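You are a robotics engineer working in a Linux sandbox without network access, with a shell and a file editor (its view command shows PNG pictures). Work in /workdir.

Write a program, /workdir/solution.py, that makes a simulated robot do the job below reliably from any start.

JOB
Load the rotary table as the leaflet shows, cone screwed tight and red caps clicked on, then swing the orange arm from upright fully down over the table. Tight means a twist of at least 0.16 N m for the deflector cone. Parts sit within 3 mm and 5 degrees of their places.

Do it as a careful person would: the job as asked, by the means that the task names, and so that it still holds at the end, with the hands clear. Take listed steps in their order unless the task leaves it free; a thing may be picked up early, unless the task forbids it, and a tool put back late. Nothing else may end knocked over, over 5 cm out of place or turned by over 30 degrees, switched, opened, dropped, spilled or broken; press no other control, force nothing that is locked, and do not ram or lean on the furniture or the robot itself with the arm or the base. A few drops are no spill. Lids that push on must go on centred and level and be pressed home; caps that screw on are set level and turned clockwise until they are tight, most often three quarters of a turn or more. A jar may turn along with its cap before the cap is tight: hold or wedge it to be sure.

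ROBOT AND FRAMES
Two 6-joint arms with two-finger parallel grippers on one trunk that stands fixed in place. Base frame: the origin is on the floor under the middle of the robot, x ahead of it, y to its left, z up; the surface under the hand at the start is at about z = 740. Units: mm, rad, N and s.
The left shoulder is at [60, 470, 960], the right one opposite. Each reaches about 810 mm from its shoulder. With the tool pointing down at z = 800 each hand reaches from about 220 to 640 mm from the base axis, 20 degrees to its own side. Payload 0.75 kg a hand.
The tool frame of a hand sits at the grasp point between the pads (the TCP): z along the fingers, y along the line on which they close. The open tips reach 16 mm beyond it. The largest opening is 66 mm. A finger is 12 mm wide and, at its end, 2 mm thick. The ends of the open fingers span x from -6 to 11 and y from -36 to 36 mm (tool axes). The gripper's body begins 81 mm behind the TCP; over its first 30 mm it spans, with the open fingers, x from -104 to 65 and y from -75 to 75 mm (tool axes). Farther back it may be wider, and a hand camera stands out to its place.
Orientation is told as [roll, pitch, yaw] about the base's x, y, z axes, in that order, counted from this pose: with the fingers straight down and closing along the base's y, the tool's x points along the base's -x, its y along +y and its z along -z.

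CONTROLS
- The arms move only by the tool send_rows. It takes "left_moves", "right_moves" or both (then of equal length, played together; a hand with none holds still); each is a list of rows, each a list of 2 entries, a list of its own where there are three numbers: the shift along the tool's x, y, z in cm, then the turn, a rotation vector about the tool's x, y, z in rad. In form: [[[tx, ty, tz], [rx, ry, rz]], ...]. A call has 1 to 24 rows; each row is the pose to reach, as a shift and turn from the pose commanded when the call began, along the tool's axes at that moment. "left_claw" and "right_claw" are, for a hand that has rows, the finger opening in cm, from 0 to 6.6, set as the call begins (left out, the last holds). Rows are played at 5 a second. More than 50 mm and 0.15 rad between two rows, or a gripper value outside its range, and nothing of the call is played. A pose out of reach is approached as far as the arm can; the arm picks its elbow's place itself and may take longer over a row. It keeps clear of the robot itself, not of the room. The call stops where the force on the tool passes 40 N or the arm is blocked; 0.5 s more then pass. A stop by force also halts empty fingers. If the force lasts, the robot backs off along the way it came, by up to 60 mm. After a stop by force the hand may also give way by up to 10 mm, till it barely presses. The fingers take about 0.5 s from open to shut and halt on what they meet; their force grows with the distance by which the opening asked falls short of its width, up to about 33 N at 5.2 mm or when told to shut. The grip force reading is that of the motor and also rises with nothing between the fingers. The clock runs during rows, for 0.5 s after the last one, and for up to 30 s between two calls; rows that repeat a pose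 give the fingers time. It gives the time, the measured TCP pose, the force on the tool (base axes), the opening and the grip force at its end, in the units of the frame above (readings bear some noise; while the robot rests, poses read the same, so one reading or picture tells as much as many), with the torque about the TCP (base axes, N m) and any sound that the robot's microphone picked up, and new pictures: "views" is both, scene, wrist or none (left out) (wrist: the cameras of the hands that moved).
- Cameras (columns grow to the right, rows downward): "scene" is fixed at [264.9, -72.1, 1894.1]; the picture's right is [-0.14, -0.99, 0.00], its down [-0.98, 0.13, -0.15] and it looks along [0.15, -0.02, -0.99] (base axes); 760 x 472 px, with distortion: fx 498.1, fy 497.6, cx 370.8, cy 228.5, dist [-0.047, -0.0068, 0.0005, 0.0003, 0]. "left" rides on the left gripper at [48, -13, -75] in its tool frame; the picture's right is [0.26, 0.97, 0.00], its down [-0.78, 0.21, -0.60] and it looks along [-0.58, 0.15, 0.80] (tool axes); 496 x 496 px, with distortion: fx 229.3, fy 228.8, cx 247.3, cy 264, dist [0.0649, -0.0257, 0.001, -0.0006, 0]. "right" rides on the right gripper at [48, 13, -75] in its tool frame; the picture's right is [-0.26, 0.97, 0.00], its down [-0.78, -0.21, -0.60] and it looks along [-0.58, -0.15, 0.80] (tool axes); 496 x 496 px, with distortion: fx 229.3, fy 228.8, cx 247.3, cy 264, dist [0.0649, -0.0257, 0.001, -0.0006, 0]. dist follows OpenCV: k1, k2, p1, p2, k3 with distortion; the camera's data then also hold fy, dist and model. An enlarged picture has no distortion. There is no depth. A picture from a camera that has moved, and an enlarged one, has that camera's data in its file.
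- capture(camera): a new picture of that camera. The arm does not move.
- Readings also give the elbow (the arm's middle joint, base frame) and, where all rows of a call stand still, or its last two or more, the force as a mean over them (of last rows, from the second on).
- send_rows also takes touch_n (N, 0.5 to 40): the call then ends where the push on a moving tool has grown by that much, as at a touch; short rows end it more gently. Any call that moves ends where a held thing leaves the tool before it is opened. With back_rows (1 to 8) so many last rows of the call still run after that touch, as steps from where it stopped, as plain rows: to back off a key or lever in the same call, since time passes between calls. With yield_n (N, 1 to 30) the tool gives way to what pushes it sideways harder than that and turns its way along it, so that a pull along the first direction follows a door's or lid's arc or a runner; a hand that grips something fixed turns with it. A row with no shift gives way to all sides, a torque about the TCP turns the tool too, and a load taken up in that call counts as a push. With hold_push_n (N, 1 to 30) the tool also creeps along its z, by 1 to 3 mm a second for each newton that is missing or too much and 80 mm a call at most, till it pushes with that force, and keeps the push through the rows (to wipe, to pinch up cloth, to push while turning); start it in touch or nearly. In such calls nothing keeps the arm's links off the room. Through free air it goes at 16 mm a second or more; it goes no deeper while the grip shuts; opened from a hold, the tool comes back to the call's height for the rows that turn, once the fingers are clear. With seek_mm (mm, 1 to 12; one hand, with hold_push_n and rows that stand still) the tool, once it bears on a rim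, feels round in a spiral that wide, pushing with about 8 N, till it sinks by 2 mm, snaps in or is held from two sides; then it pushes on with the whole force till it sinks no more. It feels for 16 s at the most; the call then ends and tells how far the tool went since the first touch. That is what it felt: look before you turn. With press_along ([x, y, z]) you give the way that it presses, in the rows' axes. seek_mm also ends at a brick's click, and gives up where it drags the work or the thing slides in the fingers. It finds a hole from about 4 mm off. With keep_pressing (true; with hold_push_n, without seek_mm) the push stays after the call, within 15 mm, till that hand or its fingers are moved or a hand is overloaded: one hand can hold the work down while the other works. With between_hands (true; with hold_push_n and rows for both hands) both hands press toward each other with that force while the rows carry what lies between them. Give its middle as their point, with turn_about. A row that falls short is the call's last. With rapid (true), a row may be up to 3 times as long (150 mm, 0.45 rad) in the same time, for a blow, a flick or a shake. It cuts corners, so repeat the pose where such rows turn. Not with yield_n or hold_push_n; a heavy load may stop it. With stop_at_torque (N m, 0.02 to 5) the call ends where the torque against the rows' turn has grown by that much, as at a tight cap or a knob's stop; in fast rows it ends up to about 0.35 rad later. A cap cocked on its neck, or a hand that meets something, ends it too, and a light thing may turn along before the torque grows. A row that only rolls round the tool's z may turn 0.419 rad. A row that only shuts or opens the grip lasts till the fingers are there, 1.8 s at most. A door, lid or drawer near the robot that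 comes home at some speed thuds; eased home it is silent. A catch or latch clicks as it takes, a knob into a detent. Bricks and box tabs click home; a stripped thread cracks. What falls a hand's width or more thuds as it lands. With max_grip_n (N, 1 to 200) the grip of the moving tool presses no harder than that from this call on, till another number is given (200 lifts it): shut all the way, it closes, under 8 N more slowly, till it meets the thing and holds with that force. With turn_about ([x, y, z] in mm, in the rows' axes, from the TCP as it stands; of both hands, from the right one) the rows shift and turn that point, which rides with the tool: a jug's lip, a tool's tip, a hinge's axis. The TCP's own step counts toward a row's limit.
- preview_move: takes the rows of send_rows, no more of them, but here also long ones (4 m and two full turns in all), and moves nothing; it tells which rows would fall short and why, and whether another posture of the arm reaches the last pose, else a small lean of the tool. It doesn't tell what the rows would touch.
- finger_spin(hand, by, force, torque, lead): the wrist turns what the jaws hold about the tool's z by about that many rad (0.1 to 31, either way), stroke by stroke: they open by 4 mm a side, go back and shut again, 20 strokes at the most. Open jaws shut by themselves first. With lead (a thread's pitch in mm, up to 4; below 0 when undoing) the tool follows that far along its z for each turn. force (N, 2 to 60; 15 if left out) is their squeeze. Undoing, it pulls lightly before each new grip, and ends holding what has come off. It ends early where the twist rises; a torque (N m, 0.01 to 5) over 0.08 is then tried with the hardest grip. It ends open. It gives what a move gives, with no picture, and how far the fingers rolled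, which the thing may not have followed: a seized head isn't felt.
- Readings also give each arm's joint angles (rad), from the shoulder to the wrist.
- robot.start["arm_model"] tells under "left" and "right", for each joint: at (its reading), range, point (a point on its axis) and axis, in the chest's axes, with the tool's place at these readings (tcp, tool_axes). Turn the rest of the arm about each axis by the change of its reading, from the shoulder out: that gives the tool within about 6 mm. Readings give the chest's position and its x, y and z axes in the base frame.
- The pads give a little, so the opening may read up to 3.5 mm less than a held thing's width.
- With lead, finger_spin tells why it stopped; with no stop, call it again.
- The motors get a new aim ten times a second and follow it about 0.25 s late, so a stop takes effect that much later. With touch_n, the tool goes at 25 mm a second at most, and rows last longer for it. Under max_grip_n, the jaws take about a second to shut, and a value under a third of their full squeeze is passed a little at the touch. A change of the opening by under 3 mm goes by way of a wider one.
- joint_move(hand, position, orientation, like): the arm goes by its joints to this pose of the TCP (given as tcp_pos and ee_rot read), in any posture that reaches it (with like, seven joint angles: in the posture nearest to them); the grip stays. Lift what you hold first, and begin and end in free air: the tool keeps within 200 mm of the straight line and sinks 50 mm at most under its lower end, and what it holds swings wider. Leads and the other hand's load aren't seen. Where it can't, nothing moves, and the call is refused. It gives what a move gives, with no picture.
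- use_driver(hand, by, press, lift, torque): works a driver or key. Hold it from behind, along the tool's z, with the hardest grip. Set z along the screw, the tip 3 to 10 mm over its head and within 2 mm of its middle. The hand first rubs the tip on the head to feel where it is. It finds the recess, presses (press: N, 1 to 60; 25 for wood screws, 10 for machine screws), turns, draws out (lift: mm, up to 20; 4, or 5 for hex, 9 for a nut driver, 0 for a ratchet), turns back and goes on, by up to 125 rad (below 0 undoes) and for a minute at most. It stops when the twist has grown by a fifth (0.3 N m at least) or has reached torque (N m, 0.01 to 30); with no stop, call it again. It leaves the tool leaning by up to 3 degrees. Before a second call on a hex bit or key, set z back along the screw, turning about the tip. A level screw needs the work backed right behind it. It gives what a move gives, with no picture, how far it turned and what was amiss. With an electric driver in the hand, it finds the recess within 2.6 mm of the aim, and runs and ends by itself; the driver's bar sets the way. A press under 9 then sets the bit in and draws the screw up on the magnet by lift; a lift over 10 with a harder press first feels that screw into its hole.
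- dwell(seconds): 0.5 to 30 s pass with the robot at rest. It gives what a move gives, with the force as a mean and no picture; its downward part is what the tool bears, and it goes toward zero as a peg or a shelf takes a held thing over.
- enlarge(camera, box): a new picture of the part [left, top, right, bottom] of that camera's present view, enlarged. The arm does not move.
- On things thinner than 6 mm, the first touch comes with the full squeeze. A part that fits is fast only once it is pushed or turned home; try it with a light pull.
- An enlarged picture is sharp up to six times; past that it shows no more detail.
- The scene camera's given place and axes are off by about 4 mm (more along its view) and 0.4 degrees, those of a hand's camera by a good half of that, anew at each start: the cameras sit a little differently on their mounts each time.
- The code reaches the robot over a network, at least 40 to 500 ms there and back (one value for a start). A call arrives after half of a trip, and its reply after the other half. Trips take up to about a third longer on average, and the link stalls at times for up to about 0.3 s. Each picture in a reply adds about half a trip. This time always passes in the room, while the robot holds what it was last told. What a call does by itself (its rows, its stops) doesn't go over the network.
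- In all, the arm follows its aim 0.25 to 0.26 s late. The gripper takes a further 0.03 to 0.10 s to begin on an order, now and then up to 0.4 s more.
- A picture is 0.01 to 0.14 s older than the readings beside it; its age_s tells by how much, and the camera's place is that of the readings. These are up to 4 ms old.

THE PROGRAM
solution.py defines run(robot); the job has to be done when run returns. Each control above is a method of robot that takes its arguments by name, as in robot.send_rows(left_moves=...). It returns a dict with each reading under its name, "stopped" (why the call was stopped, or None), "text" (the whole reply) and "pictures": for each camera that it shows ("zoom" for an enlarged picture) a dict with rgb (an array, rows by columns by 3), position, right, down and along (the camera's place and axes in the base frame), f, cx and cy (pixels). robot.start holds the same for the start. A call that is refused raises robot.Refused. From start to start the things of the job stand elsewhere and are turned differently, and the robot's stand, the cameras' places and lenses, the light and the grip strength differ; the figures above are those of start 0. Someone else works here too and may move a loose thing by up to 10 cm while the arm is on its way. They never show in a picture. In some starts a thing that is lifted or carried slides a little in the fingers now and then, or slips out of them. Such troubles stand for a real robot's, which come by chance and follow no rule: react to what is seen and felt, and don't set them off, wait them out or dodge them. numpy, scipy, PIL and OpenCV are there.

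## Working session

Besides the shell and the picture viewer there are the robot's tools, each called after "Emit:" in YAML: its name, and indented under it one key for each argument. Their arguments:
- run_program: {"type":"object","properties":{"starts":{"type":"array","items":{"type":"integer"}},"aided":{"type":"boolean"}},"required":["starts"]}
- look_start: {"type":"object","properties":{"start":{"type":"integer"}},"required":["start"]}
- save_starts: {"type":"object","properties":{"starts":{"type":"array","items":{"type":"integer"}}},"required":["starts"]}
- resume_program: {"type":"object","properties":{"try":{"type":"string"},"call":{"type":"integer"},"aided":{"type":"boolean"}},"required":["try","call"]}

Start 0 reads:
time: 0.0
left_tcp_pos: [307.5, 175.0, 1090.8]
left_ee_rot: [0.012, 0.009, -0.002]
left_force: [0.4, -0.1, 0.0]
left_wrist_torque: [-0.01, -0.02, 0.01]
left_gripper_width: 66.1
left_grip_force: 0.1
left_joint angles: [0.873, 0.105, 0.0, 1.337, -0.002, 1.714, 0.871]
left_elbow: [118.1, 402.1, 1252.2]
right_tcp_pos: [332.2, -118.1, 1036.8]
right_ee_rot: [-0.012, 0.007, 0.005]
right_force: [0.6, 0.5, 0.3]
right_wrist_torque: [0.01, 0.0, 0.0]
right_gripper_width: 66.4
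right_grip_force: 0.0
right_joint angles: [0.913, 0.309, 0.0, 1.234, -0.002, 1.614, 0.908]
right_elbow: [150.6, -351.2, 1229.0]
chest position: [-0.0, 0.1, 960.0]
chest axes: [[1.0, 0.0004, 0.0], [-0.0004, 1.0, 0.0], [0.0, 0.0, 1.0]]
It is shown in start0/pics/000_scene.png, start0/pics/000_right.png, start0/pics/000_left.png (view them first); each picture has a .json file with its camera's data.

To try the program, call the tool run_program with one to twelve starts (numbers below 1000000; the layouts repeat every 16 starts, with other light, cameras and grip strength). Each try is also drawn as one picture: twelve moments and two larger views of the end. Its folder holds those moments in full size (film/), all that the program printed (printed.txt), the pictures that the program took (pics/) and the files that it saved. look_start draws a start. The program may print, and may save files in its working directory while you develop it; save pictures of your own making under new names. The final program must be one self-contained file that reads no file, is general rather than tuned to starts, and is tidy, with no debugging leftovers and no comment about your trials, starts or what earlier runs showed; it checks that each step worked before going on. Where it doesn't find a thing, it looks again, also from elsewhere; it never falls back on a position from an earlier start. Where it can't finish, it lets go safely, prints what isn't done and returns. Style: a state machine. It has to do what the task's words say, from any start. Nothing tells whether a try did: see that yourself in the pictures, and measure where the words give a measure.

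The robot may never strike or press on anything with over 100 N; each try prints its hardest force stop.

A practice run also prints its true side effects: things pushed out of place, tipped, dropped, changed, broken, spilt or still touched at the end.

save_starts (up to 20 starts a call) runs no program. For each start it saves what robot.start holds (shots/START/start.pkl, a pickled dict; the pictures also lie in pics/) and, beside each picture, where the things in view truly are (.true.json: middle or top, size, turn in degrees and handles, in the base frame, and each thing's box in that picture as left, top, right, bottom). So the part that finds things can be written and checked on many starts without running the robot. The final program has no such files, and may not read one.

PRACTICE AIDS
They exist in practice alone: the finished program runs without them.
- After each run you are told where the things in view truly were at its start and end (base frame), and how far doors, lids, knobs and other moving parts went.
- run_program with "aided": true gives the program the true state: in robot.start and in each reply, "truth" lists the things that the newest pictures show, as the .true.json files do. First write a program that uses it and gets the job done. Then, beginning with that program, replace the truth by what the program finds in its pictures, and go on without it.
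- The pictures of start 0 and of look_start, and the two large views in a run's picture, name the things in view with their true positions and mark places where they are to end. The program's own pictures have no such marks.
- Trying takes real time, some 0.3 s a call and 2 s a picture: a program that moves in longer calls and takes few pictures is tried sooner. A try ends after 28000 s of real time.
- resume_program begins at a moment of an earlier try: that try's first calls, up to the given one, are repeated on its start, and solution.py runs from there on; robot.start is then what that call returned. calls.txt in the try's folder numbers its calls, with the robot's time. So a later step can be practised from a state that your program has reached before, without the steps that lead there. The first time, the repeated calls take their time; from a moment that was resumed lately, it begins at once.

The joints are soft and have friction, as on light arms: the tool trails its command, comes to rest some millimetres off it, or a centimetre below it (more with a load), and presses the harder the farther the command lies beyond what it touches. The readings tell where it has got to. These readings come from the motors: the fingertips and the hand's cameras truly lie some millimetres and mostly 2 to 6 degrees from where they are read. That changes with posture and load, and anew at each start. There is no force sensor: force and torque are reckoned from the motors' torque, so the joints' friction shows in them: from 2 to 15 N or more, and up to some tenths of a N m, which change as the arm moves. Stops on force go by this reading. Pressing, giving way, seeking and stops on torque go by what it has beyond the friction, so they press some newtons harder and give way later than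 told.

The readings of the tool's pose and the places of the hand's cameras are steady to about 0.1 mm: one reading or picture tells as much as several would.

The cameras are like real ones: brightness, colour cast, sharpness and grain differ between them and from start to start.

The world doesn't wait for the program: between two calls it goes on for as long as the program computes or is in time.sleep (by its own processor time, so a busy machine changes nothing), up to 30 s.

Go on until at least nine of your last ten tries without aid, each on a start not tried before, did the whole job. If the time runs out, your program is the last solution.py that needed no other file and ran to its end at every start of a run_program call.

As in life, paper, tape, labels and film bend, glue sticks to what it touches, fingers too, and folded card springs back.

```bash
cd /workdir; ls -laR . | head -50; cat start0/pics/*.json; nproc; free -g
```

```text
.:
total 16
drwxr-xr-x  4 agent agent 4096 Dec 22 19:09 .
drwxr-xr-x 22 root  root  4096 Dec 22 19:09 ..
drwxr-xr-x  2 agent agent 4096 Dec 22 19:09 pics
drwxr-xr-x  3 agent agent 4096 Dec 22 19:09 start0

./pics:
total 8
drwxr-xr-x 2 agent agent 4096 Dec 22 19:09 .
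drwxr-xr-x 4 agent agent 4096 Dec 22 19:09 ..

./start0:
total 12
drwxr-xr-x 3 agent agent 4096 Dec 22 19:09 .
drwxr-xr-x 4 agent agent 4096 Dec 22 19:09 ..
drwxr-xr-x 2 agent agent 4096 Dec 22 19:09 pics

./start0/pics:
total 1132
drwxr-xr-x 2 agent agent   4096 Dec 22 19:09 .
drwxr-xr-x 3 agent agent   4096 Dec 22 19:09 ..
-rw-r--r-- 1 agent agent    274 Jan  1  1970 000_left.json
-rw-r--r-- 1 agent agent 321419 Jan  1  1970 000_left.png
-rw-r--r-- 1 agent agent    276 Jan  1  1970 000_right.json
-rw-r--r-- 1 agent agent 341615 Jan  1  1970 000_right.png
-rw-r--r-- 1 agent agent    274 Jan  1  1970 000_scene.json
-rw-r--r-- 1 agent agent 469985 Jan  1  1970 000_scene.png
{"position": [260.6, 161.9, 1166.2], "right": [-0.2533, 0.9673, 0.0134], "down": [0.7814, 0.1965, 0.5924], "along": [0.5703, 0.1605, -0.8055], "f": 229.3, "cx": 247.3, "cy": 264.0, "fy": 228.8, "dist": [0.0649, -0.0257, 0.001, -0.0006, 0], "model": "radial", "age_s": 0.044}{"position": [285.3, -104.4, 1111.4], "right": [0.2518, 0.9676, -0.0148], "down": [0.7814, -0.1942, 0.593], "along": [0.5709, -0.1609, -0.8051], "f": 229.3, "cx": 247.3, "cy": 264.0, "fy": 228.8, "dist": [0.0649, -0.0257, 0.001, -0.0006, 0], "model": "radial", "age_s": 0.027}{"position": [264.9, -72.1, 1894.1], "right": [-0.136, -0.9907, 0.0], "down": [-0.9793, 0.1345, -0.1513], "along": [0.1499, -0.0206, -0.9885], "f": 498.1, "cx": 370.8, "cy": 228.5, "fy": 497.6, "dist": [-0.047, -0.0068, 0.0005, 0.0003, 0], "model": "radial", "age_s": 0.034}2
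               total        used        free      shared  buff/cache   available
Mem:               3           0           3           0           0           3
Swap:              0           0           0
```

View /workdir/start0/pics/000_scene.png

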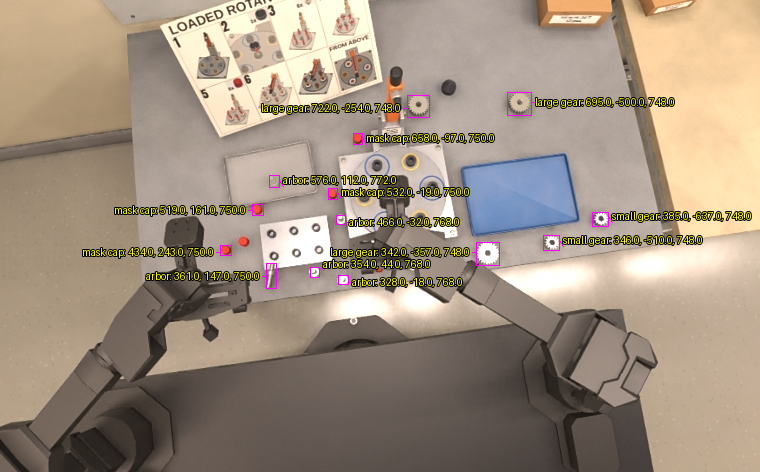

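View /workdir/start0/pics/000_right.png

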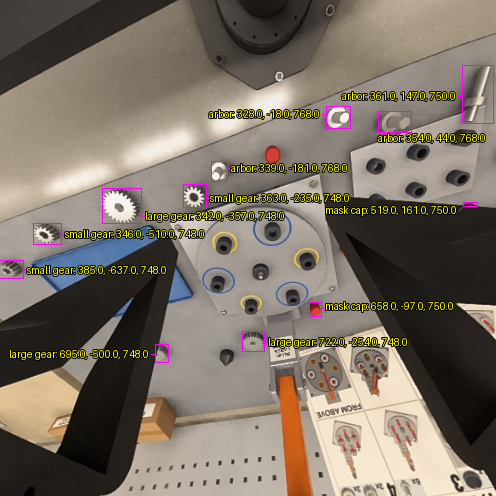

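View /workdir/start0/pics/000_left.png

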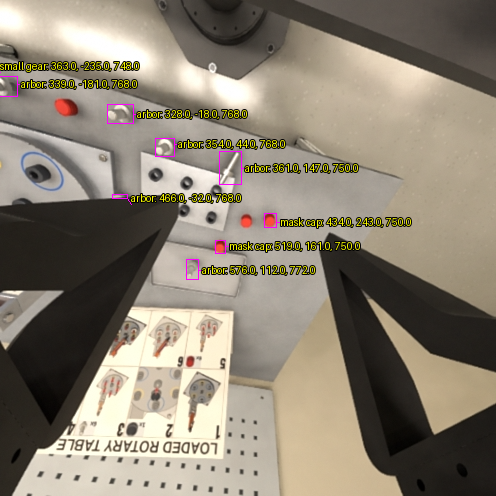

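Emit:
save_starts:
  starts: [0,1,2,3,4,5,6,7,8,9,10,11,12,13,14,15]

```text
shots/0: start.pkl, pics/000_scene.true.json, pics/000_right.true.json, pics/000_left.true.json
shots/1: start.pkl, pics/000_scene.true.json, pics/000_right.true.json, pics/000_left.true.json
shots/2: start.pkl, pics/000_scene.true.json, pics/000_right.true.json, pics/000_left.true.json
shots/3: start.pkl, pics/000_scene.true.json, pics/000_right.true.json, pics/000_left.true.json
shots/4: start.pkl, pics/000_scene.true.json, pics/000_right.true.json, pics/000_left.true.json
shots/5: start.pkl, pics/000_scene.true.json, pics/000_right.true.json, pics/000_left.true.json
shots/6: start.pkl, pics/000_scene.true.json, pics/000_right.true.json, pics/000_left.true.json
shots/7: start.pkl, pics/000_scene.true.json, pics/000_right.true.json, pics/000_left.true.json
shots/8: start.pkl, pics/000_scene.true.json, pics/000_right.true.json, pics/000_left.true.json
shots/9: start.pkl, pics/000_scene.true.json, pics/000_right.true.json, pics/000_left.true.json
shots/10: start.pkl, pics/000_scene.true.json, pics/000_right.true.json, pics/000_left.true.json
shots/11: start.pkl, pics/000_scene.true.json, pics/000_right.true.json, pics/000_left.true.json
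shots/12: start.pkl, pics/000_scene.true.json, pics/000_right.true.json, pics/000_left.true.json
shots/13: start.pkl, pics/000_scene.true.json, pics/000_right.true.json, pics/000_left.true.json
shots/14: start.pkl, pics/000_scene.true.json, pics/000_right.true.json, pics/000_left.true.json
shots/15: start.pkl, pics/000_scene.true.json, pics/000_right.true.json, pics/000_left.true.json
```

```bash
cd /workdir; ls -R shots | head -40; ls pics; python3 -V; python3 -c "import cv2, numpy, scipy; print(cv2.__version__, numpy.__version__, scipy.__version__)"; pip list 2>/dev/null; which gcc g++ cc
```

```text
shots:
0
1
10
11
12
13
14
15
2
3
4
5
6
7
8
9

shots/0:
pics
start.pkl

shots/0/pics:
000_left.json
000_left.png
000_left.true.json
000_right.json
000_right.png
000_right.true.json
000_scene.json
000_scene.png
000_scene.true.json

shots/1:
pics
start.pkl

shots/1/pics:
000_left.json
000_left.png
Python 3.13.15
4.12.0 2.3.5 1.16.1which: no gcc in (/usr/local/sbin:/usr/local/bin:/usr/sbin:/usr/bin:/sbin:/bin)
which: no g++ in (/usr/local/sbin:/usr/local/bin:/usr/sbin:/usr/bin:/sbin:/bin)
which: no cc in (/usr/local/sbin:/usr/local/bin:/usr/sbin:/usr/bin:/sbin:/bin)
```

```bash
cd /workdir; cat shots/0/pics/000_scene.true.json; echo; python3 -c "
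import pickle
s=pickle.load(open('shots/0/start.pkl','rb'))
for k,v in s.items():
    if k=='pictures':
        for c,p in v.items(): print(c,{a:(b.shape if hasattr(b,'shape') else b) for a,b in p.items()})
    else: print(k,':',v)
"; ls /usr/local/lib/python3.13/site-packages
```

```text
{"time_s": 0.0, "things": [{"name": "arbor", "centre": [354.0, 44.0, 768.0], "size": [22.0, 22.0, 57.0], "yaw": -14.0, "tilt": 0, "foot_top_z": [740.0, 797.0], "box": [310, 267, 319, 277]}, {"name": "large gear", "centre": [695.0, -500.0, 748.0], "size": [52.0, 52.0, 16.0], "yaw": -118.0, "tilt": 0, "foot_top_z": [740.0, 756.0], "box": [507, 92, 531, 115]}, {"name": "arbor", "centre": [328.0, -18.0, 768.0], "size": [22.0, 22.0, 57.0], "yaw": 71.0, "tilt": 0, "foot_top_z": [740.0, 797.0], "box": [338, 275, 348, 284]}, {"name": "small gear", "centre": [385.0, -637.0, 748.0], "size": [32.0, 32.0, 16.0], "yaw": -23.0, "tilt": 0, "foot_top_z": [740.0, 756.0], "box": [592, 212, 608, 226]}, {"name": "arbor", "centre": [339.0, -181.0, 768.0], "size": [22.0, 22.0, 57.0], "yaw": 46.0, "tilt": 0, "foot_top_z": [740.0, 797.0]}, {"name": "large gear", "centre": [722.0, -254.0, 748.0], "size": [52.0, 52.0, 16.0], "yaw": -57.0, "tilt": 0, "foot_top_z": [740.0, 756.0], "box": [407, 95, 429, 117]}, {"name": "arbor", "centre": [576.0, 112.0, 772.0], "size": [22.0, 22.0, 57.0], "yaw": 161.0, "tilt": 0, "foot_top_z": [744.0, 801.0], "box": [269, 175, 279, 187]}, {"name": "small gear", "centre": [346.0, -510.0, 748.0], "size": [32.0, 32.0, 16.0], "yaw": -12.0, "tilt": 0, "foot_top_z": [740.0, 756.0], "box": [543, 235, 559, 250]}, {"name": "arbor", "centre": [466.0, -32.0, 768.0], "size": [22.0, 22.0, 57.0], "yaw": -35.0, "tilt": 0, "foot_top_z": [740.0, 797.0], "box": [336, 215, 345, 224]}, {"name": "large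 gear", "centre": [342.0, -357.0, 748.0], "size": [52.0, 52.0, 16.0], "yaw": -127.0, "tilt": 0, "foot_top_z": [740.0, 756.0], "box": [476, 242, 499, 265]}, {"name": "arbor", "centre": [361.0, 147.0, 750.0], "size": [22.0, 22.0, 57.0], "yaw": 39.0, "tilt": 100, "foot_top_z": [732.0, 768.0], "box": [266, 263, 276, 288]}, {"name": "small gear", "centre": [363.0, -235.0, 748.0], "size": [32.0, 32.0, 16.0], "yaw": -128.0, "tilt": 0, "foot_top_z": [740.0, 756.0]}, {"name": "mask cap", "centre": [434.0, 243.0, 750.0], "size": [21.0, 21.0, 21.0], "yaw": 149.0, "tilt": 0, "foot_top_z": [740.0, 761.0], "box": [220, 245, 231, 255]}, {"name": "mask cap", "centre": [519.0, 161.0, 750.0], "size": [21.0, 21.0, 21.0], "yaw": 11.0, "tilt": 0, "foot_top_z": [740.0, 761.0], "box": [252, 204, 263, 215]}, {"name": "mask cap", "centre": [532.0, -19.0, 750.0], "size": [21.0, 21.0, 21.0], "yaw": -173.0, "tilt": 0, "foot_top_z": [740.0, 761.0], "box": [328, 188, 337, 199]}, {"name": "mask cap", "centre": [658.0, -97.0, 750.0], "size": [21.0, 21.0, 21.0], "yaw": 24.0, "tilt": 0, "foot_top_z": [740.0, 761.0], "box": [353, 133, 362, 144]}]}
stopped : None
text : time: 0.0
left_tcp_pos: [307.5, 175.0, 1090.8]
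left_ee_rot: [0.012, 0.009, -0.002]
left_force: [0.4, -0.1, 0.0]
left_wrist_torque: [-0.01, -0.02, 0.01]
left_gripper_width: 66.1
left_grip_force: 0.1
left_joint angles: [0.873, 0.105, 0.0, 1.337, -0.002, 1.714, 0.871]
left_elbow: [118.1, 402.1, 1252.2]
right_tcp_pos: [332.2, -118.1, 1036.8]
right_ee_rot: [-0.012, 0.007, 0.005]
right_force: [0.6, 0.5, 0.3]
right_wrist_torque: [0.01, 0.0, 0.0]
right_gripper_width: 66.4
right_grip_force: 0.0
right_joint angles: [0.913, 0.309, 0.0, 1.234, -0.002, 1.614, 0.908]
right_elbow: [150.6, -351.2, 1229.0]
chest position: [-0.0, 0.1, 960.0]
chest axes: [[1.0, 0.0004, 0.0], [-0.0004, 1.0, 0.0], [0.0, 0.0, 1.0]]
time : 0.0
left_tcp_pos : [307.5, 175.0, 1090.8]
left_ee_rot : [0.012, 0.009, -0.002]
left_force : [0.4, -0.1, 0.0]
left_wrist_torque : [-0.01, -0.02, 0.01]
left_gripper_width : 66.1
left_grip_force : 0.1
left_joint angles : [0.873, 0.105, 0.0, 1.337, -0.002, 1.714, 0.871]
left_elbow : [118.1, 402.1, 1252.2]
right_tcp_pos : [332.2, -118.1, 1036.8]
right_ee_rot : [-0.012, 0.007, 0.005]
right_force : [0.6, 0.5, 0.3]
right_wrist_torque : [0.01, 0.0, 0.0]
right_gripper_width : 66.4
right_grip_force : 0.0
right_joint angles : [0.913, 0.309, 0.0, 1.234, -0.002, 1.614, 0.908]
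right_elbow : [150.6, -351.2, 1229.0]
chest position : [-0.0, 0.1, 960.0]
chest axes : [[1.0, 0.0004, 0.0], [-0.0004, 1.0, 0.0], [0.0, 0.0, 1.0]]
scene {'position': (3,), 'right': (3,), 'down': (3,), 'along': (3,), 'f': 498.1, 'cx': 370.8, 'cy': 228.5, 'fy': 497.6, 'dist': (5,), 'model': 'radial', 'age_s': 0.034, 'rgb': (472, 760, 3)}
right {'position': (3,), 'right': (3,), 'down': (3,), 'along': (3,), 'f': 229.3, 'cx': 247.3, 'cy': 264.0, 'fy': 228.8, 'dist': (5,), 'model': 'radial', 'age_s': 0.027, 'rgb': (496, 496, 3)}
left {'position': (3,), 'right': (3,), 'down': (3,), 'along': (3,), 'f': 229.3, 'cx': 247.3, 'cy': 264.0, 'fy': 228.8, 'dist': (5,), 'model': 'radial', 'age_s': 0.044, 'rgb': (496, 496, 3)}
```

```bash
cd /workdir; mkdir -p dev view; python3 -c "
import cv2, numpy as np
for g in range(4):
    ims=[cv2.imread(f'shots/{i}/pics/000_scene.png') for i in range(4*g,4*g+4)]
    cv2.imwrite(f'view/sc{g}.png',np.vstack([np.hstack(ims[:2]),np.hstack(ims[2:])]))
"
```

```text
(no output)
```

View /workdir/view/sc0.png

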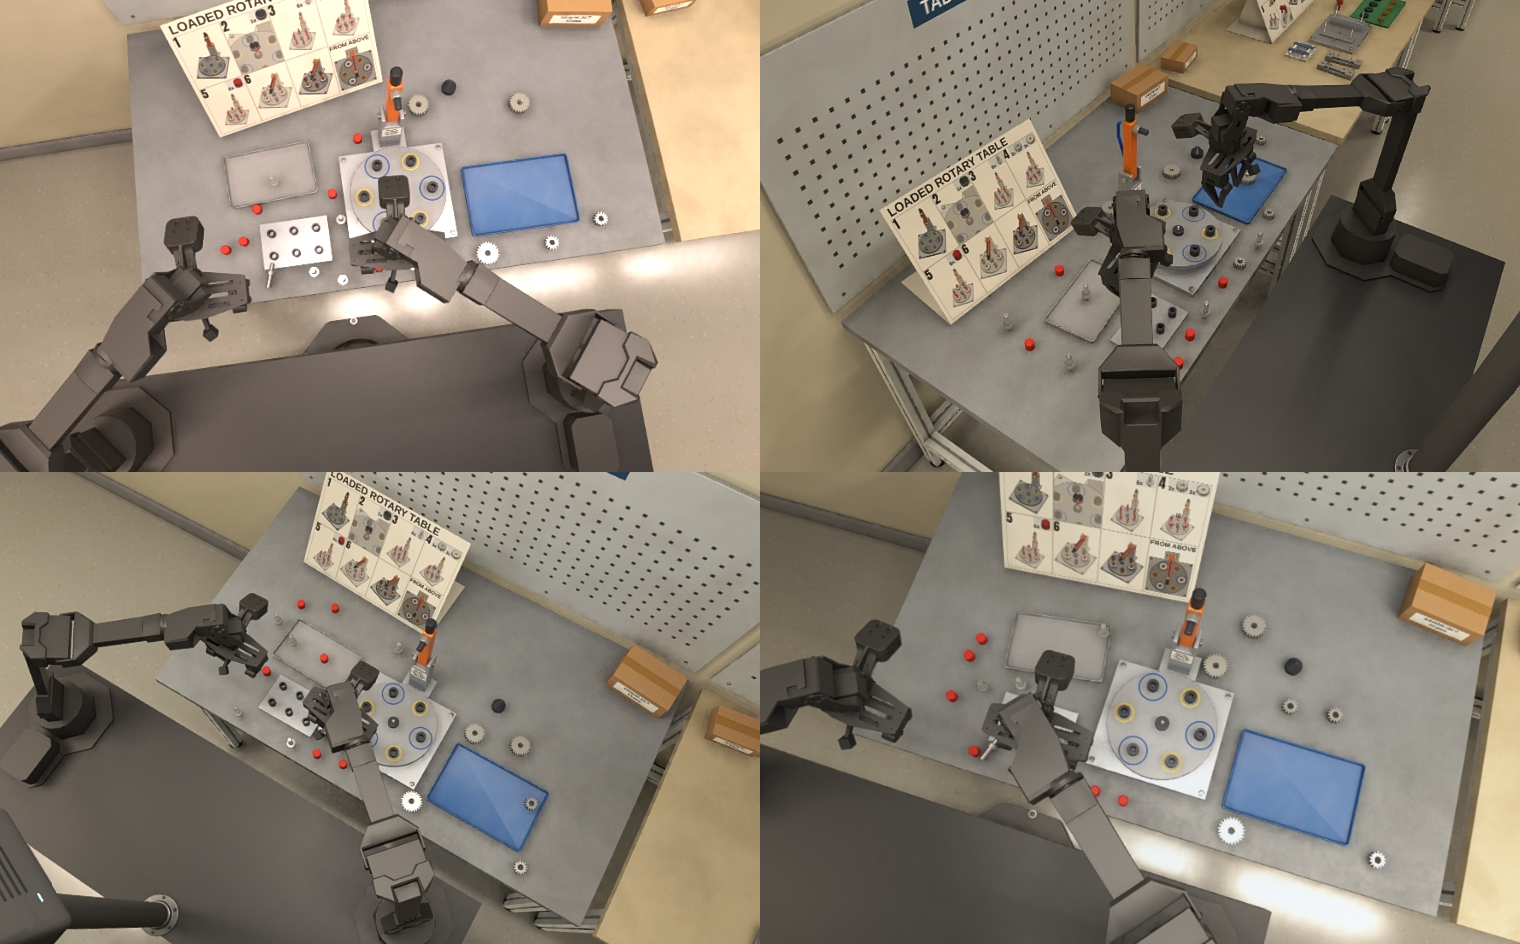

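View /workdir/view/sc1.png

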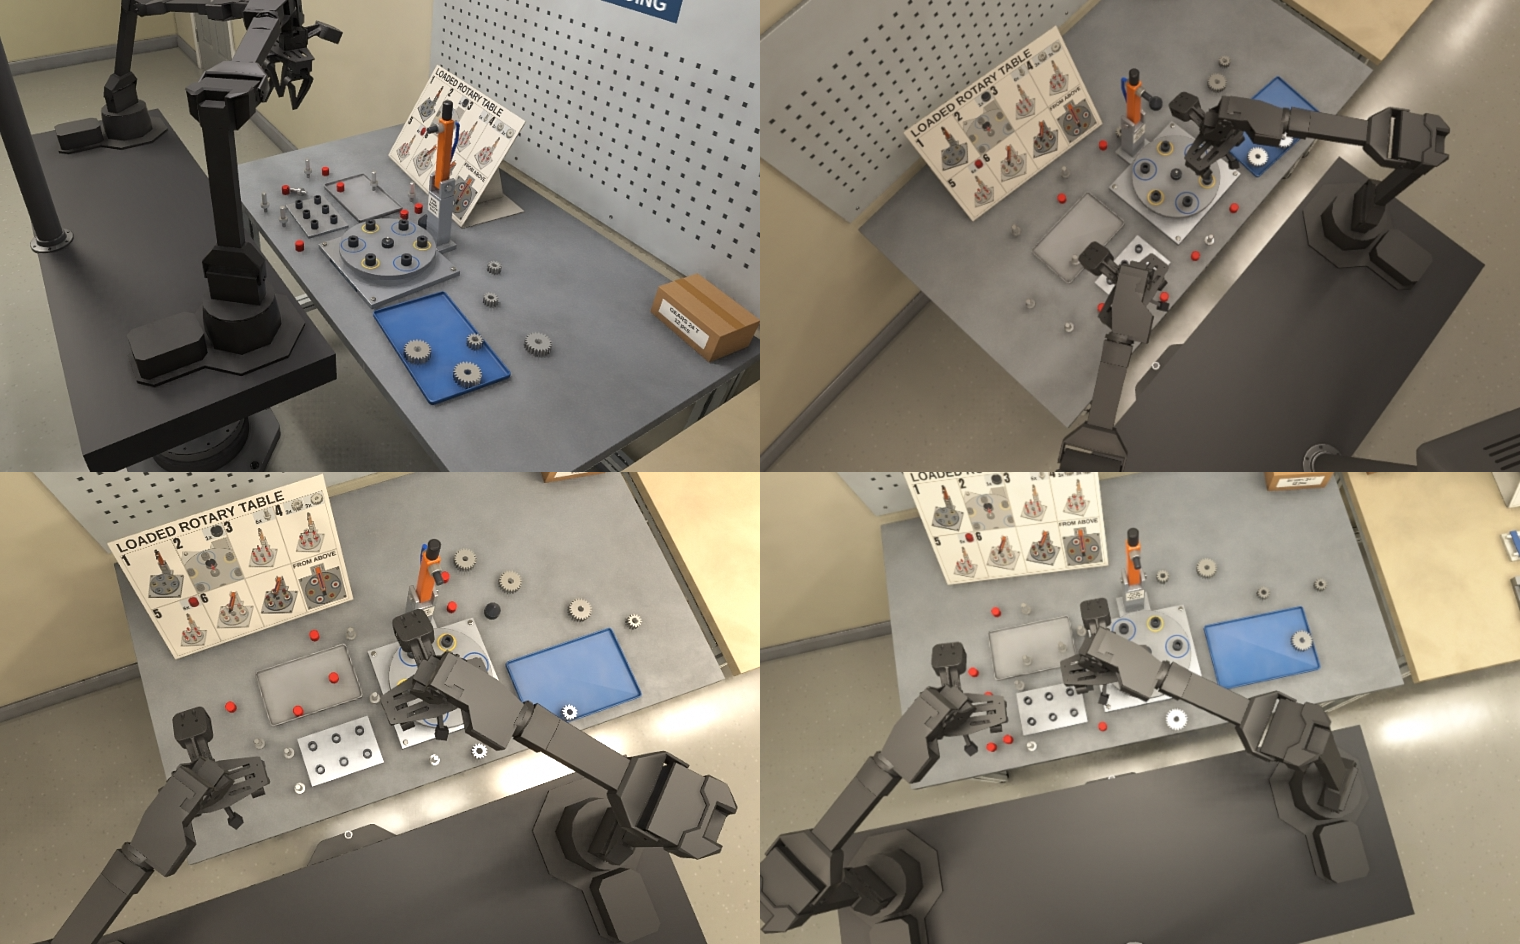

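View /workdir/view/sc2.png

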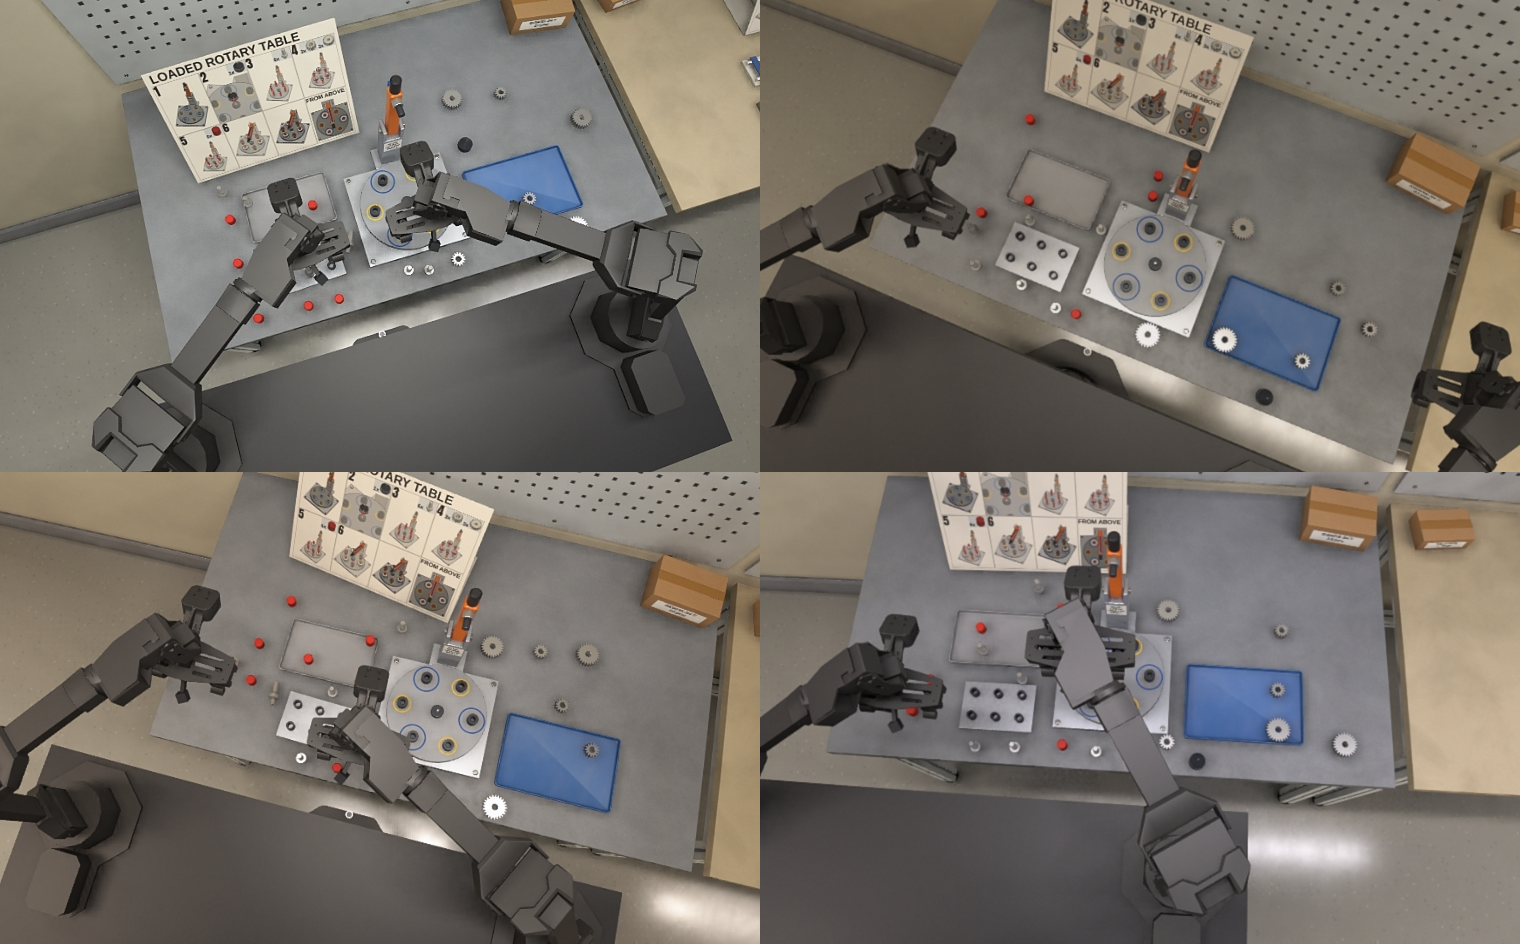

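View /workdir/view/sc3.png

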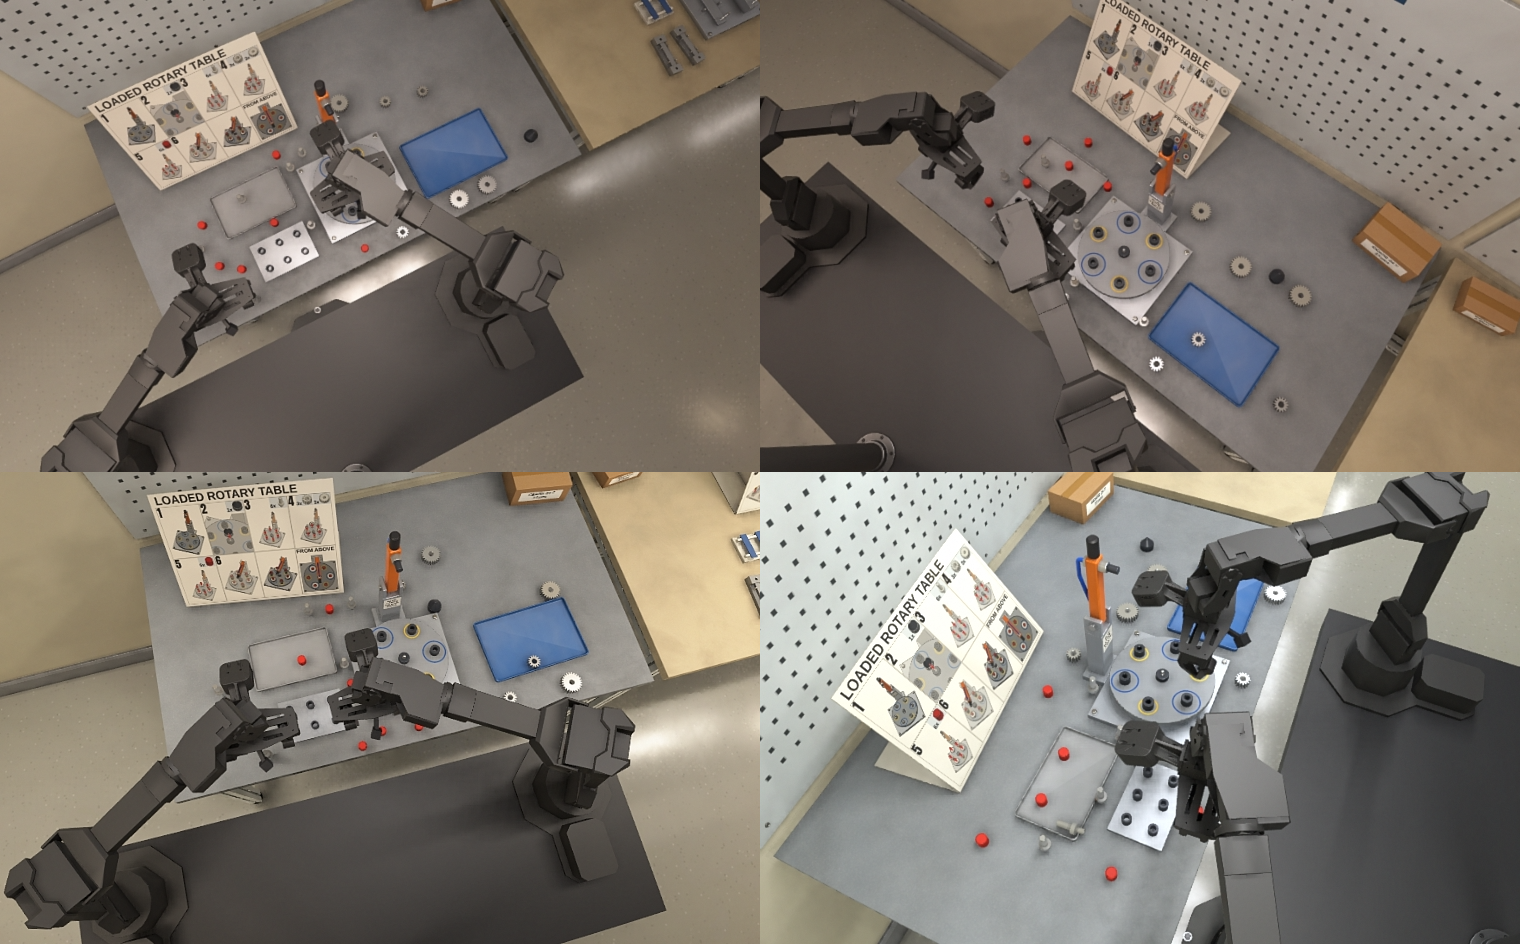

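```bash
cd /workdir; python3 -c "
import json,pickle
for i in range(16):
    d={}
    for c in ['scene','left','right']:
        for t in json.load(open(f'shots/{i}/pics/000_{c}.true.json'))['things']:
            d[(t['name'],tuple(t['centre']))]=t
    s=pickle.load(open(f'shots/{i}/start.pkl','rb'))
    print(i,'cam',s['pictures']['scene']['position'],s['pictures']['scene']['f'],'L',s['left_tcp_pos'],s['left_ee_rot'],'R',s['right_tcp_pos'],s['right_ee_rot'],s['chest position'],s['chest axes'][0])
    for n in sorted(set(k[0] for k in d)):
        print('   ',n,' '.join('(%d,%d,%d%s)'%(*k[1],'' if t['tilt']==0 else ' T%d y%d'%(t['tilt'],t['yaw'])) for k,t in d.items() if k[0]==n))
"
```

```text
0 cam [ 264.9  -72.1 1894.1] 498.1 L [307.5, 175.0, 1090.8] [0.012, 0.009, -0.002] R [332.2, -118.1, 1036.8] [-0.012, 0.007, 0.005] [-0.0, 0.1, 960.0] [1.0, 0.0004, 0.0]
    arbor (354,44,768) (328,-18,768) (339,-181,768) (576,112,772) (466,-32,768) (361,147,750 T100 y39)
    large gear (695,-500,748) (722,-254,748) (342,-357,748)
    mask cap (434,243,750) (519,161,750) (532,-19,750) (658,-97,750)
    small gear (385,-637,748) (346,-510,748) (363,-235,748)
1 cam [ -27.7  637.2 1877.7] 622.4 L [348.7, 53.4, 1035.5] [0.016, 0.009, -0.004] R [295.1, -194.4, 1096.7] [-0.012, 0.01, 0.004] [0.0, -0.1, 960.1] [1.0, 0.0, 0.0]
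    arbor (542,-55,772) (282,-421,768) (464,113,768) (291,-160,768) (513,-159,772) (639,105,768)
    large gear (664,-332,748) (607,-552,748) (417,-641,752)
    mask cap (279,-19,750) (571,115,750) (301,-267,750) (293,-95,750)
    small gear (295,-345,748) (456,-822,748) (306,-542,748)
2 cam [  26.2 -414.2 2278.4] 622.4 L [337.7, 101.1, 1036.5] [0.012, 0.012, -0.004] R [313.3, -163.3, 1037.4] [-0.01, 0.009, 0.004] [0.0, 0.1, 960.2] [1.0, 0.0, 0.0]
    arbor (523,127,772) (349,-72,768) (285,-21,768) (287,141,768) (647,-127,768) (558,197,768)
    large gear (576,-523,748) (312,-354,748) (546,-408,748)
    mask cap (528,32,754) (672,87,750) (636,174,750) (421,145,750)
    small gear (305,-655,748) (289,-269,748) (455,-611,752)
3 cam [ 206.9 -332.8 1915.6] 577.9 L [276.4, 85.0, 1057.4] [0.012, 0.007, -0.004] R [313.5, -162.8, 1037.0] [-0.012, 0.01, 0.002] [0.1, 0.1, 959.9] [1.0, 0.0, 0.0]
    arbor (612,-148,772) (311,-2,750 T99 y-108) (367,-157,768) (454,-19,768) (426,55,768) (281,-108,768)
    large gear (615,-392,748) (298,-510,748) (726,-447,748)
    mask cap (390,114,750) (291,-291,750) (293,-231,750) (296,27,750)
    small gear (577,-562,748) (587,-656,748) (327,-798,748)
4 cam [ -153.  -1290.   1619.6] 622.4 L [338.9, 98.0, 1035.9] [0.014, 0.01, -0.004] R [299.4, -188.9, 1131.4] [-0.011, 0.009, 0.004] [0.1, -0.0, 960.1] [1.0, 0.0004, 0.0]
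    arbor (465,128,768) (404,54,750 T99 y11) (649,-125,768) (306,-66,768) (588,-31,772) (292,19,768)
    large gear (397,-698,752) (567,-702,748) (349,-604,752)
    mask cap (375,79,750) (515,118,750) (636,-178,750) (508,12,754)
    small gear (571,-552,748) (648,-468,748) (461,-637,752)
5 cam [ 153.8  200.  2177. ] 606.8 L [287.0, 24.3, 1035.4] [0.017, 0.007, -0.004] R [365.6, -299.9, 1037.6] [-0.007, 0.011, 0.004] [-0.0, 0.2, 960.0] [1.0, 0.0, 0.0]
    arbor (403,130,768) (661,42,768) (499,1,772) (289,-250,768) (673,-149,768) (509,149,768)
    large gear (552,-615,748) (336,-509,752) (319,-595,752)
    mask cap (283,-73,750) (377,44,750) (296,-360,750) (659,-275,750)
    small gear (432,-510,752) (647,-335,748) (578,-681,748)
6 cam [ 196.4  -74.4 1903.6] 550.6 L [331.7, 121.0, 1036.7] [0.013, 0.008, -0.004] R [348.0, -230.2, 1089.1] [-0.009, 0.014, 0.004] [-0.0, -0.1, 960.1] [1.0, 0.0, 0.0]
    arbor (446,86,768) (296,-250,768) (461,-175,768) (407,33,768) (613,-172,768) (330,33,768)
    large gear (710,-481,748) (510,-684,748) (624,-559,748)
    mask cap (489,-11,754) (683,-420,750) (643,-95,750) (535,-106,754)
    small gear (283,-348,748) (298,-562,752) (445,-790,748)
7 cam [ 121.5  -70.9 1950.7] 500.7 L [304.6, 180.0, 1082.7] [0.012, 0.011, -0.002] R [345.2, -70.5, 1035.7] [-0.014, 0.011, 0.006] [0.2, 0.2, 960.1] [1.0, 0.0, 0.0]
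    arbor (294,140,768) (446,144,768) (549,-29,768) (635,96,768) (502,115,772) (516,25,772)
    large gear (287,-210,748) (655,-376,748) (414,-560,752)
    mask cap (324,196,750) (507,254,750) (651,174,750) (439,226,750)
    small gear (551,-651,748) (656,-260,748) (559,-501,748)
8 cam [ 132.6   67.4 1921.7] 504.5 L [331.6, 120.8, 1036.4] [0.014, 0.009, -0.004] R [336.4, -105.2, 1036.5] [-0.012, 0.009, 0.005] [0.1, 0.1, 960.0] [1.0, 0.0, 0.0]
    arbor (306,-78,768) (572,240,772) (368,142,777) (413,33,750 T99 y-118) (293,-123,768) (616,294,768)
    large gear (291,-501,748) (556,-627,748) (700,-324,748)
    mask cap (291,94,750) (438,299,750) (548,293,750) (295,166,750)
    small gear (390,-414,752) (299,-199,748) (682,-451,748)
9 cam [ 259.5 -144.1 1947.1] 549.1 L [341.9, 240.5, 1079.8] [0.009, 0.011, -0.002] R [382.8, -634.6, 1028.5] [0.016, 0.028, -0.003] [-0.1, 0.1, 960.0] [1.0, 0.0, 0.0]
    arbor (446,174,768) (291,43,768) (381,286,768) (309,243,768) (486,20,768) (308,132,768)
    large gear (313,-161,748) (612,-271,748) (365,-317,752)
    mask cap (489,199,754) (296,-1,750) (605,-57,750) (655,-51,750)
    small gear (385,-486,752) (563,-512,748) (504,-603,748)
10 cam [ 165.   -92.5 1962. ] 548.9 L [341.3, 241.2, 1079.2] [0.011, 0.01, -0.002] R [285.6, -43.3, 1065.1] [-0.015, 0.007, 0.003] [-0.1, -0.0, 960.0] [1.0, 0.0, 0.0]
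    arbor (448,66,768) (309,-58,768) (461,304,768) (637,-50,768) (287,94,768) (416,196,750 T99 y59)
    large gear (648,-264,748) (685,-485,748) (288,-340,748)
    mask cap (644,222,750) (433,257,750) (287,13,750) (523,265,750)
    small gear (463,-526,752) (549,-446,748) (664,-376,748)
11 cam [  80.5 -382.8 1913.8] 553.2 L [287.7, -11.7, 1035.6] [0.014, 0.009, -0.005] R [347.0, -300.5, 1118.8] [-0.005, 0.012, 0.004] [0.1, -0.0, 960.1] [1.0, 0.0, 0.0]
    arbor (288,-122,768) (664,-132,768) (502,-26,772) (440,-120,768) (291,-295,768) (284,-38,768)
    large gear (341,-827,748) (364,-682,752) (631,-433,748)
    mask cap (615,-247,750) (431,88,750) (303,-221,750) (620,-188,750)
    small gear (454,-682,752) (323,-444,748) (598,-694,748)
12 cam [ 172.6 -218.1 1964.8] 453.7 L [284.8, 44.8, 1061.2] [0.016, 0.009, -0.003] R [354.3, -285.4, 1102.4] [-0.007, 0.01, 0.005] [0.0, 0.0, 960.0] [1.0, 0.0004, 0.0]
    arbor (295,47,768) (578,-185,768) (556,-30,772) (482,127,768) (602,-230,768) (409,-167,768)
    large gear (296,-559,748) (692,-387,748) (297,-648,748)
    mask cap (633,-164,750) (387,52,750) (290,-268,750) (544,100,750)
    small gear (284,-379,748) (639,-506,748) (619,-615,748)
13 cam [ 158.1 -362.9 1913.6] 501.5 L [313.2, 163.6, 1079.3] [0.011, 0.01, -0.003] R [276.9, -80.1, 1077.7] [-0.014, 0.009, 0.005] [0.0, 0.1, 960.0] [1.0, 0.0, 0.0]
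    arbor (530,200,772) (287,-74,768) (357,-255,768) (446,20,768) (331,-68,768) (435,258,768)
    large gear (610,-359,748) (671,-199,748) (637,-513,748)
    mask cap (565,150,754) (460,205,750) (581,33,750) (652,158,750)
    small gear (402,-378,752) (299,-335,748) (397,-606,748)
14 cam [  73.8  -38.  1916.5] 486.9 L [267.6, 110.5, 1080.1] [0.014, 0.005, -0.002] R [271.3, -97.8, 1066.3] [-0.012, 0.005, 0.005] [0.2, -0.0, 959.9] [1.0, 0.0, 0.0]
    arbor (497,243,768) (643,-132,768) (487,-76,768) (653,-19,768) (310,155,768) (333,-286,768)
    large gear (559,-657,748) (741,-377,748) (302,-620,748)
    mask cap (300,-125,750) (290,-216,750) (276,-70,750) (650,-74,750) (436,-81,750)
    small gear (378,-544,752) (303,-455,748)
15 cam [ 258.2  307.7 1705.4] 539.3 L [286.9, 26.9, 1035.5] [0.016, 0.009, -0.005] R [357.4, -214.8, 1037.1] [-0.009, 0.014, 0.003] [-0.0, -0.0, 960.0] [1.0, 0.0, 0.0]
    arbor (493,35,754 T100 y76) (485,-171,768) (466,-38,768) (292,-198,768) (584,-255,768) (520,84,768)
    large gear (606,-489,748) (300,-684,748) (590,-639,748)
    mask cap (392,82,750) (631,119,750) (568,9,754) (573,-94,754)
    small gear (667,-326,748) (465,-625,752) (301,-407,748)
```

```bash
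cd /workdir; cat > solution.py <<'EOF'
import numpy as np, cv2
def run(robot):
    r = robot.enlarge(camera="scene", box=[140,0,360,140])
    print({k:v for k,v in r['pictures']['zoom'].items() if k!='rgb'}, r['pictures']['zoom']['rgb'].shape)
    print(r['text'])
    r = robot.enlarge(camera="scene", box=[260,20,350,130])
    print({k:v for k,v in r['pictures']['zoom'].items() if k!='rgb'}, r['pictures']['zoom']['rgb'].shape)
    r = robot.enlarge(camera="scene", box=[180,20,270,130])
    print({k:v for k,v in r['pictures']['zoom'].items() if k!='rgb'}, r['pictures']['zoom']['rgb'].shape)
    r = robot.enlarge(camera="right", box=[150,150,350,350])
    print({k:v for k,v in r['pictures']['zoom'].items() if k!='rgb'}, r['pictures']['zoom']['rgb'].shape)
    print(r['text'])
    print(r.keys())
    print(robot.start.get('truth'))
    print(dir(robot))
EOF
```

```text
(no output)
```

Emit:
run_program:
  starts: [14]
  aided: true

```text
start 14: the program ran to its end; ended at 1 s after 4 calls; force stops 0; side effects: none; picture: runs/002_start14/film.png
truly, at the start (base frame, mm): arbor middle [497.0, 243.0, 768.0], turned 60.0 degrees; large gear middle [559.0, -657.0, 748.0], turned 171.0 degrees; arbor middle [643.0, -132.0, 768.0], turned -171.0 degrees; arbor middle [487.0, -76.0, 768.0], turned 179.0 degrees; large gear middle [741.0, -377.0, 748.0], turned -157.0 degrees; arbor middle [653.0, -19.0, 768.0], turned 96.0 degrees; small gear middle [378.0, -544.0, 752.0], turned -149.0 degrees; arbor middle [310.0, 155.0, 768.0], turned -50.0 degrees; large gear middle [302.0, -620.0, 748.0], turned 5.0 degrees; arbor middle [333.0, -286.0, 768.0], turned 133.0 degrees; small gear middle [303.0, -455.0, 748.0], turned 14.0 degrees; mask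 cap middle [300.0, -125.0, 750.0], turned 155.0 degrees; mask cap middle [290.0, -216.0, 750.0], turned -12.0 degrees; mask cap middle [276.0, -70.0, 750.0], turned 12.0 degrees; mask cap middle [650.0, -74.0, 750.0], turned 81.0 degrees; mask cap middle [436.0, -81.0, 750.0], turned 59.0 degrees
truly, at the end (base frame, mm): arbor middle [497.0, 243.0, 768.0], turned 60.0 degrees; large gear middle [559.0, -657.0, 748.0], turned 171.0 degrees; arbor middle [643.0, -132.0, 768.0], turned -171.0 degrees; small gear middle [671.0, -270.0, 748.0], turned -1.0 degrees; arbor middle [487.0, -76.0, 768.0], turned 179.0 degrees; large gear middle [741.0, -377.0, 748.0], turned -157.0 degrees; arbor middle [653.0, -19.0, 768.0], turned 96.0 degrees; small gear middle [378.0, -544.0, 752.0], turned -149.0 degrees; arbor middle [310.0, 155.0, 768.0], turned -50.0 degrees; large gear middle [302.0, -620.0, 748.0], turned 5.0 degrees; arbor middle [333.0, -286.0, 768.0], turned 133.0 degrees; small gear middle [303.0, -455.0, 748.0], turned 14.0 degrees; mask cap middle [300.0, -125.0, 750.0], turned 155.0 degrees; mask cap middle [290.0, -216.0, 750.0], turned -12.0 degrees; mask cap middle [276.0, -70.0, 750.0], turned 12.0 degrees; mask cap middle [650.0, -74.0, 750.0], turned 81.0 degrees
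tre': [559.0, -657.0, 748.0], 'size': [52.0, 52.0, 16.0], 'yaw': 171.0, 'tilt': 0, 'foot_top_z': [740.0, 756.0]}, {'name': 'arbor', 'centre': [643.0, -132.0, 768.0], 'size': [22.0, 22.0, 57.0], 'yaw': -171.0, 'tilt': 0, 'foot_top_z': [740.0, 797.0]}, {'name': 'arbor', 'centre': [487.0, -76.0, 768.0], 'size': [22.0, 22.0, 57.0], 'yaw': 179.0, 'tilt': 0, 'foot_top_z': [740.0, 797.0]}, {'name': 'large gear', 'centre': [741.0, -377.0, 748.0], 'size': [52.0, 52.0, 16.0], 'yaw': -157.0, 'tilt': 0, 'foot_top_z': [740.0, 756.0]}, {'name': 'arbor', 'centre': [653.0, -19.0, 768.0], 'size': [22.0, 22.0, 57.0], 'yaw': 96.0, 'tilt': 0, 'foot_top_z': [740.0, 797.0]}, {'name': 'small gear', 'centre': [378.0, -544.0, 752.0], 'size': [32.0, 32.0, 16.0], 'yaw': -149.0, 'tilt': 0, 'foot_top_z': [744.0, 760.0]}, {'name': 'arbor', 'centre': [310.0, 155.0, 768.0], 'size': [22.0, 22.0, 57.0], 'yaw': -50.0, 'tilt': 0, 'foot_top_z': [740.0, 797.0]}, {'name': 'large gear', 'centre': [302.0, -620.0, 748.0], 'size': [52.0, 52.0, 16.0], 'yaw': 5.0, 'tilt': 0, 'foot_top_z': [740.0, 756.0]}, {'name': 'arbor', 'centre': [333.0, -286.0, 768.0], 'size': [22.0, 22.0, 57.0], 'yaw': 133.0, 'tilt': 0, 'foot_top_z': [740.0, 797.0]}, {'name': 'small gear', 'centre': [303.0, -455.0, 748.0], 'size': [32.0, 32.0, 16.0], 'yaw': 14.0, 'tilt': 0, 'foot_top_z': [740.0, 756.0]}, {'name': 'mask cap', 'centre': [300.0, -125.0, 750.0], 'size': [21.0, 21.0, 21.0], 'yaw': 155.0, 'tilt': 0, 'foot_top_z': [740.0, 761.0]}, {'name': 'mask cap', 'centre': [290.0, -216.0, 750.0], 'size': [21.0, 21.0, 21.0], 'yaw': -12.0, 'tilt': 0, 'foot_top_z': [740.0, 761.0]}, {'name': 'mask cap', 'centre': [276.0, -70.0, 750.0], 'size': [21.0, 21.0, 21.0], 'yaw': 12.0, 'tilt': 0, 'foot_top_z': [740.0, 761.0]}, {'name': 'mask cap', 'centre': [650.0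, -74.0, 750.0], 'size': [21.0, 21.0, 21.0], 'yaw': 81.0, 'tilt': 0, 'foot_top_z': [740.0, 761.0]}, {'name': 'mask cap', 'centre': [436.0, -81.0, 750.0], 'size': [21.0, 21.0, 21.0], 'yaw': 59.0, 'tilt': 0, 'foot_top_z': [740.0, 761.0]}]
['Refused', '__class__', '__delattr__', '__dict__', '__dir__', '__doc__', '__eq__', '__firstlineno__', '__format__', '__ge__', '__getattr__', '__getattribute__', '__getstate__', '__gt__', '__hash__', '__init__', '__init_subclass__', '__le__', '__lt__', '__module__', '__ne__', '__new__', '__reduce__', '__reduce_ex__', '__repr__', '__setattr__', '__sizeof__', '__static_attributes__', '__str__', '__subclasshook__', '__weakref__', '_answer', '_n', 'start']
```

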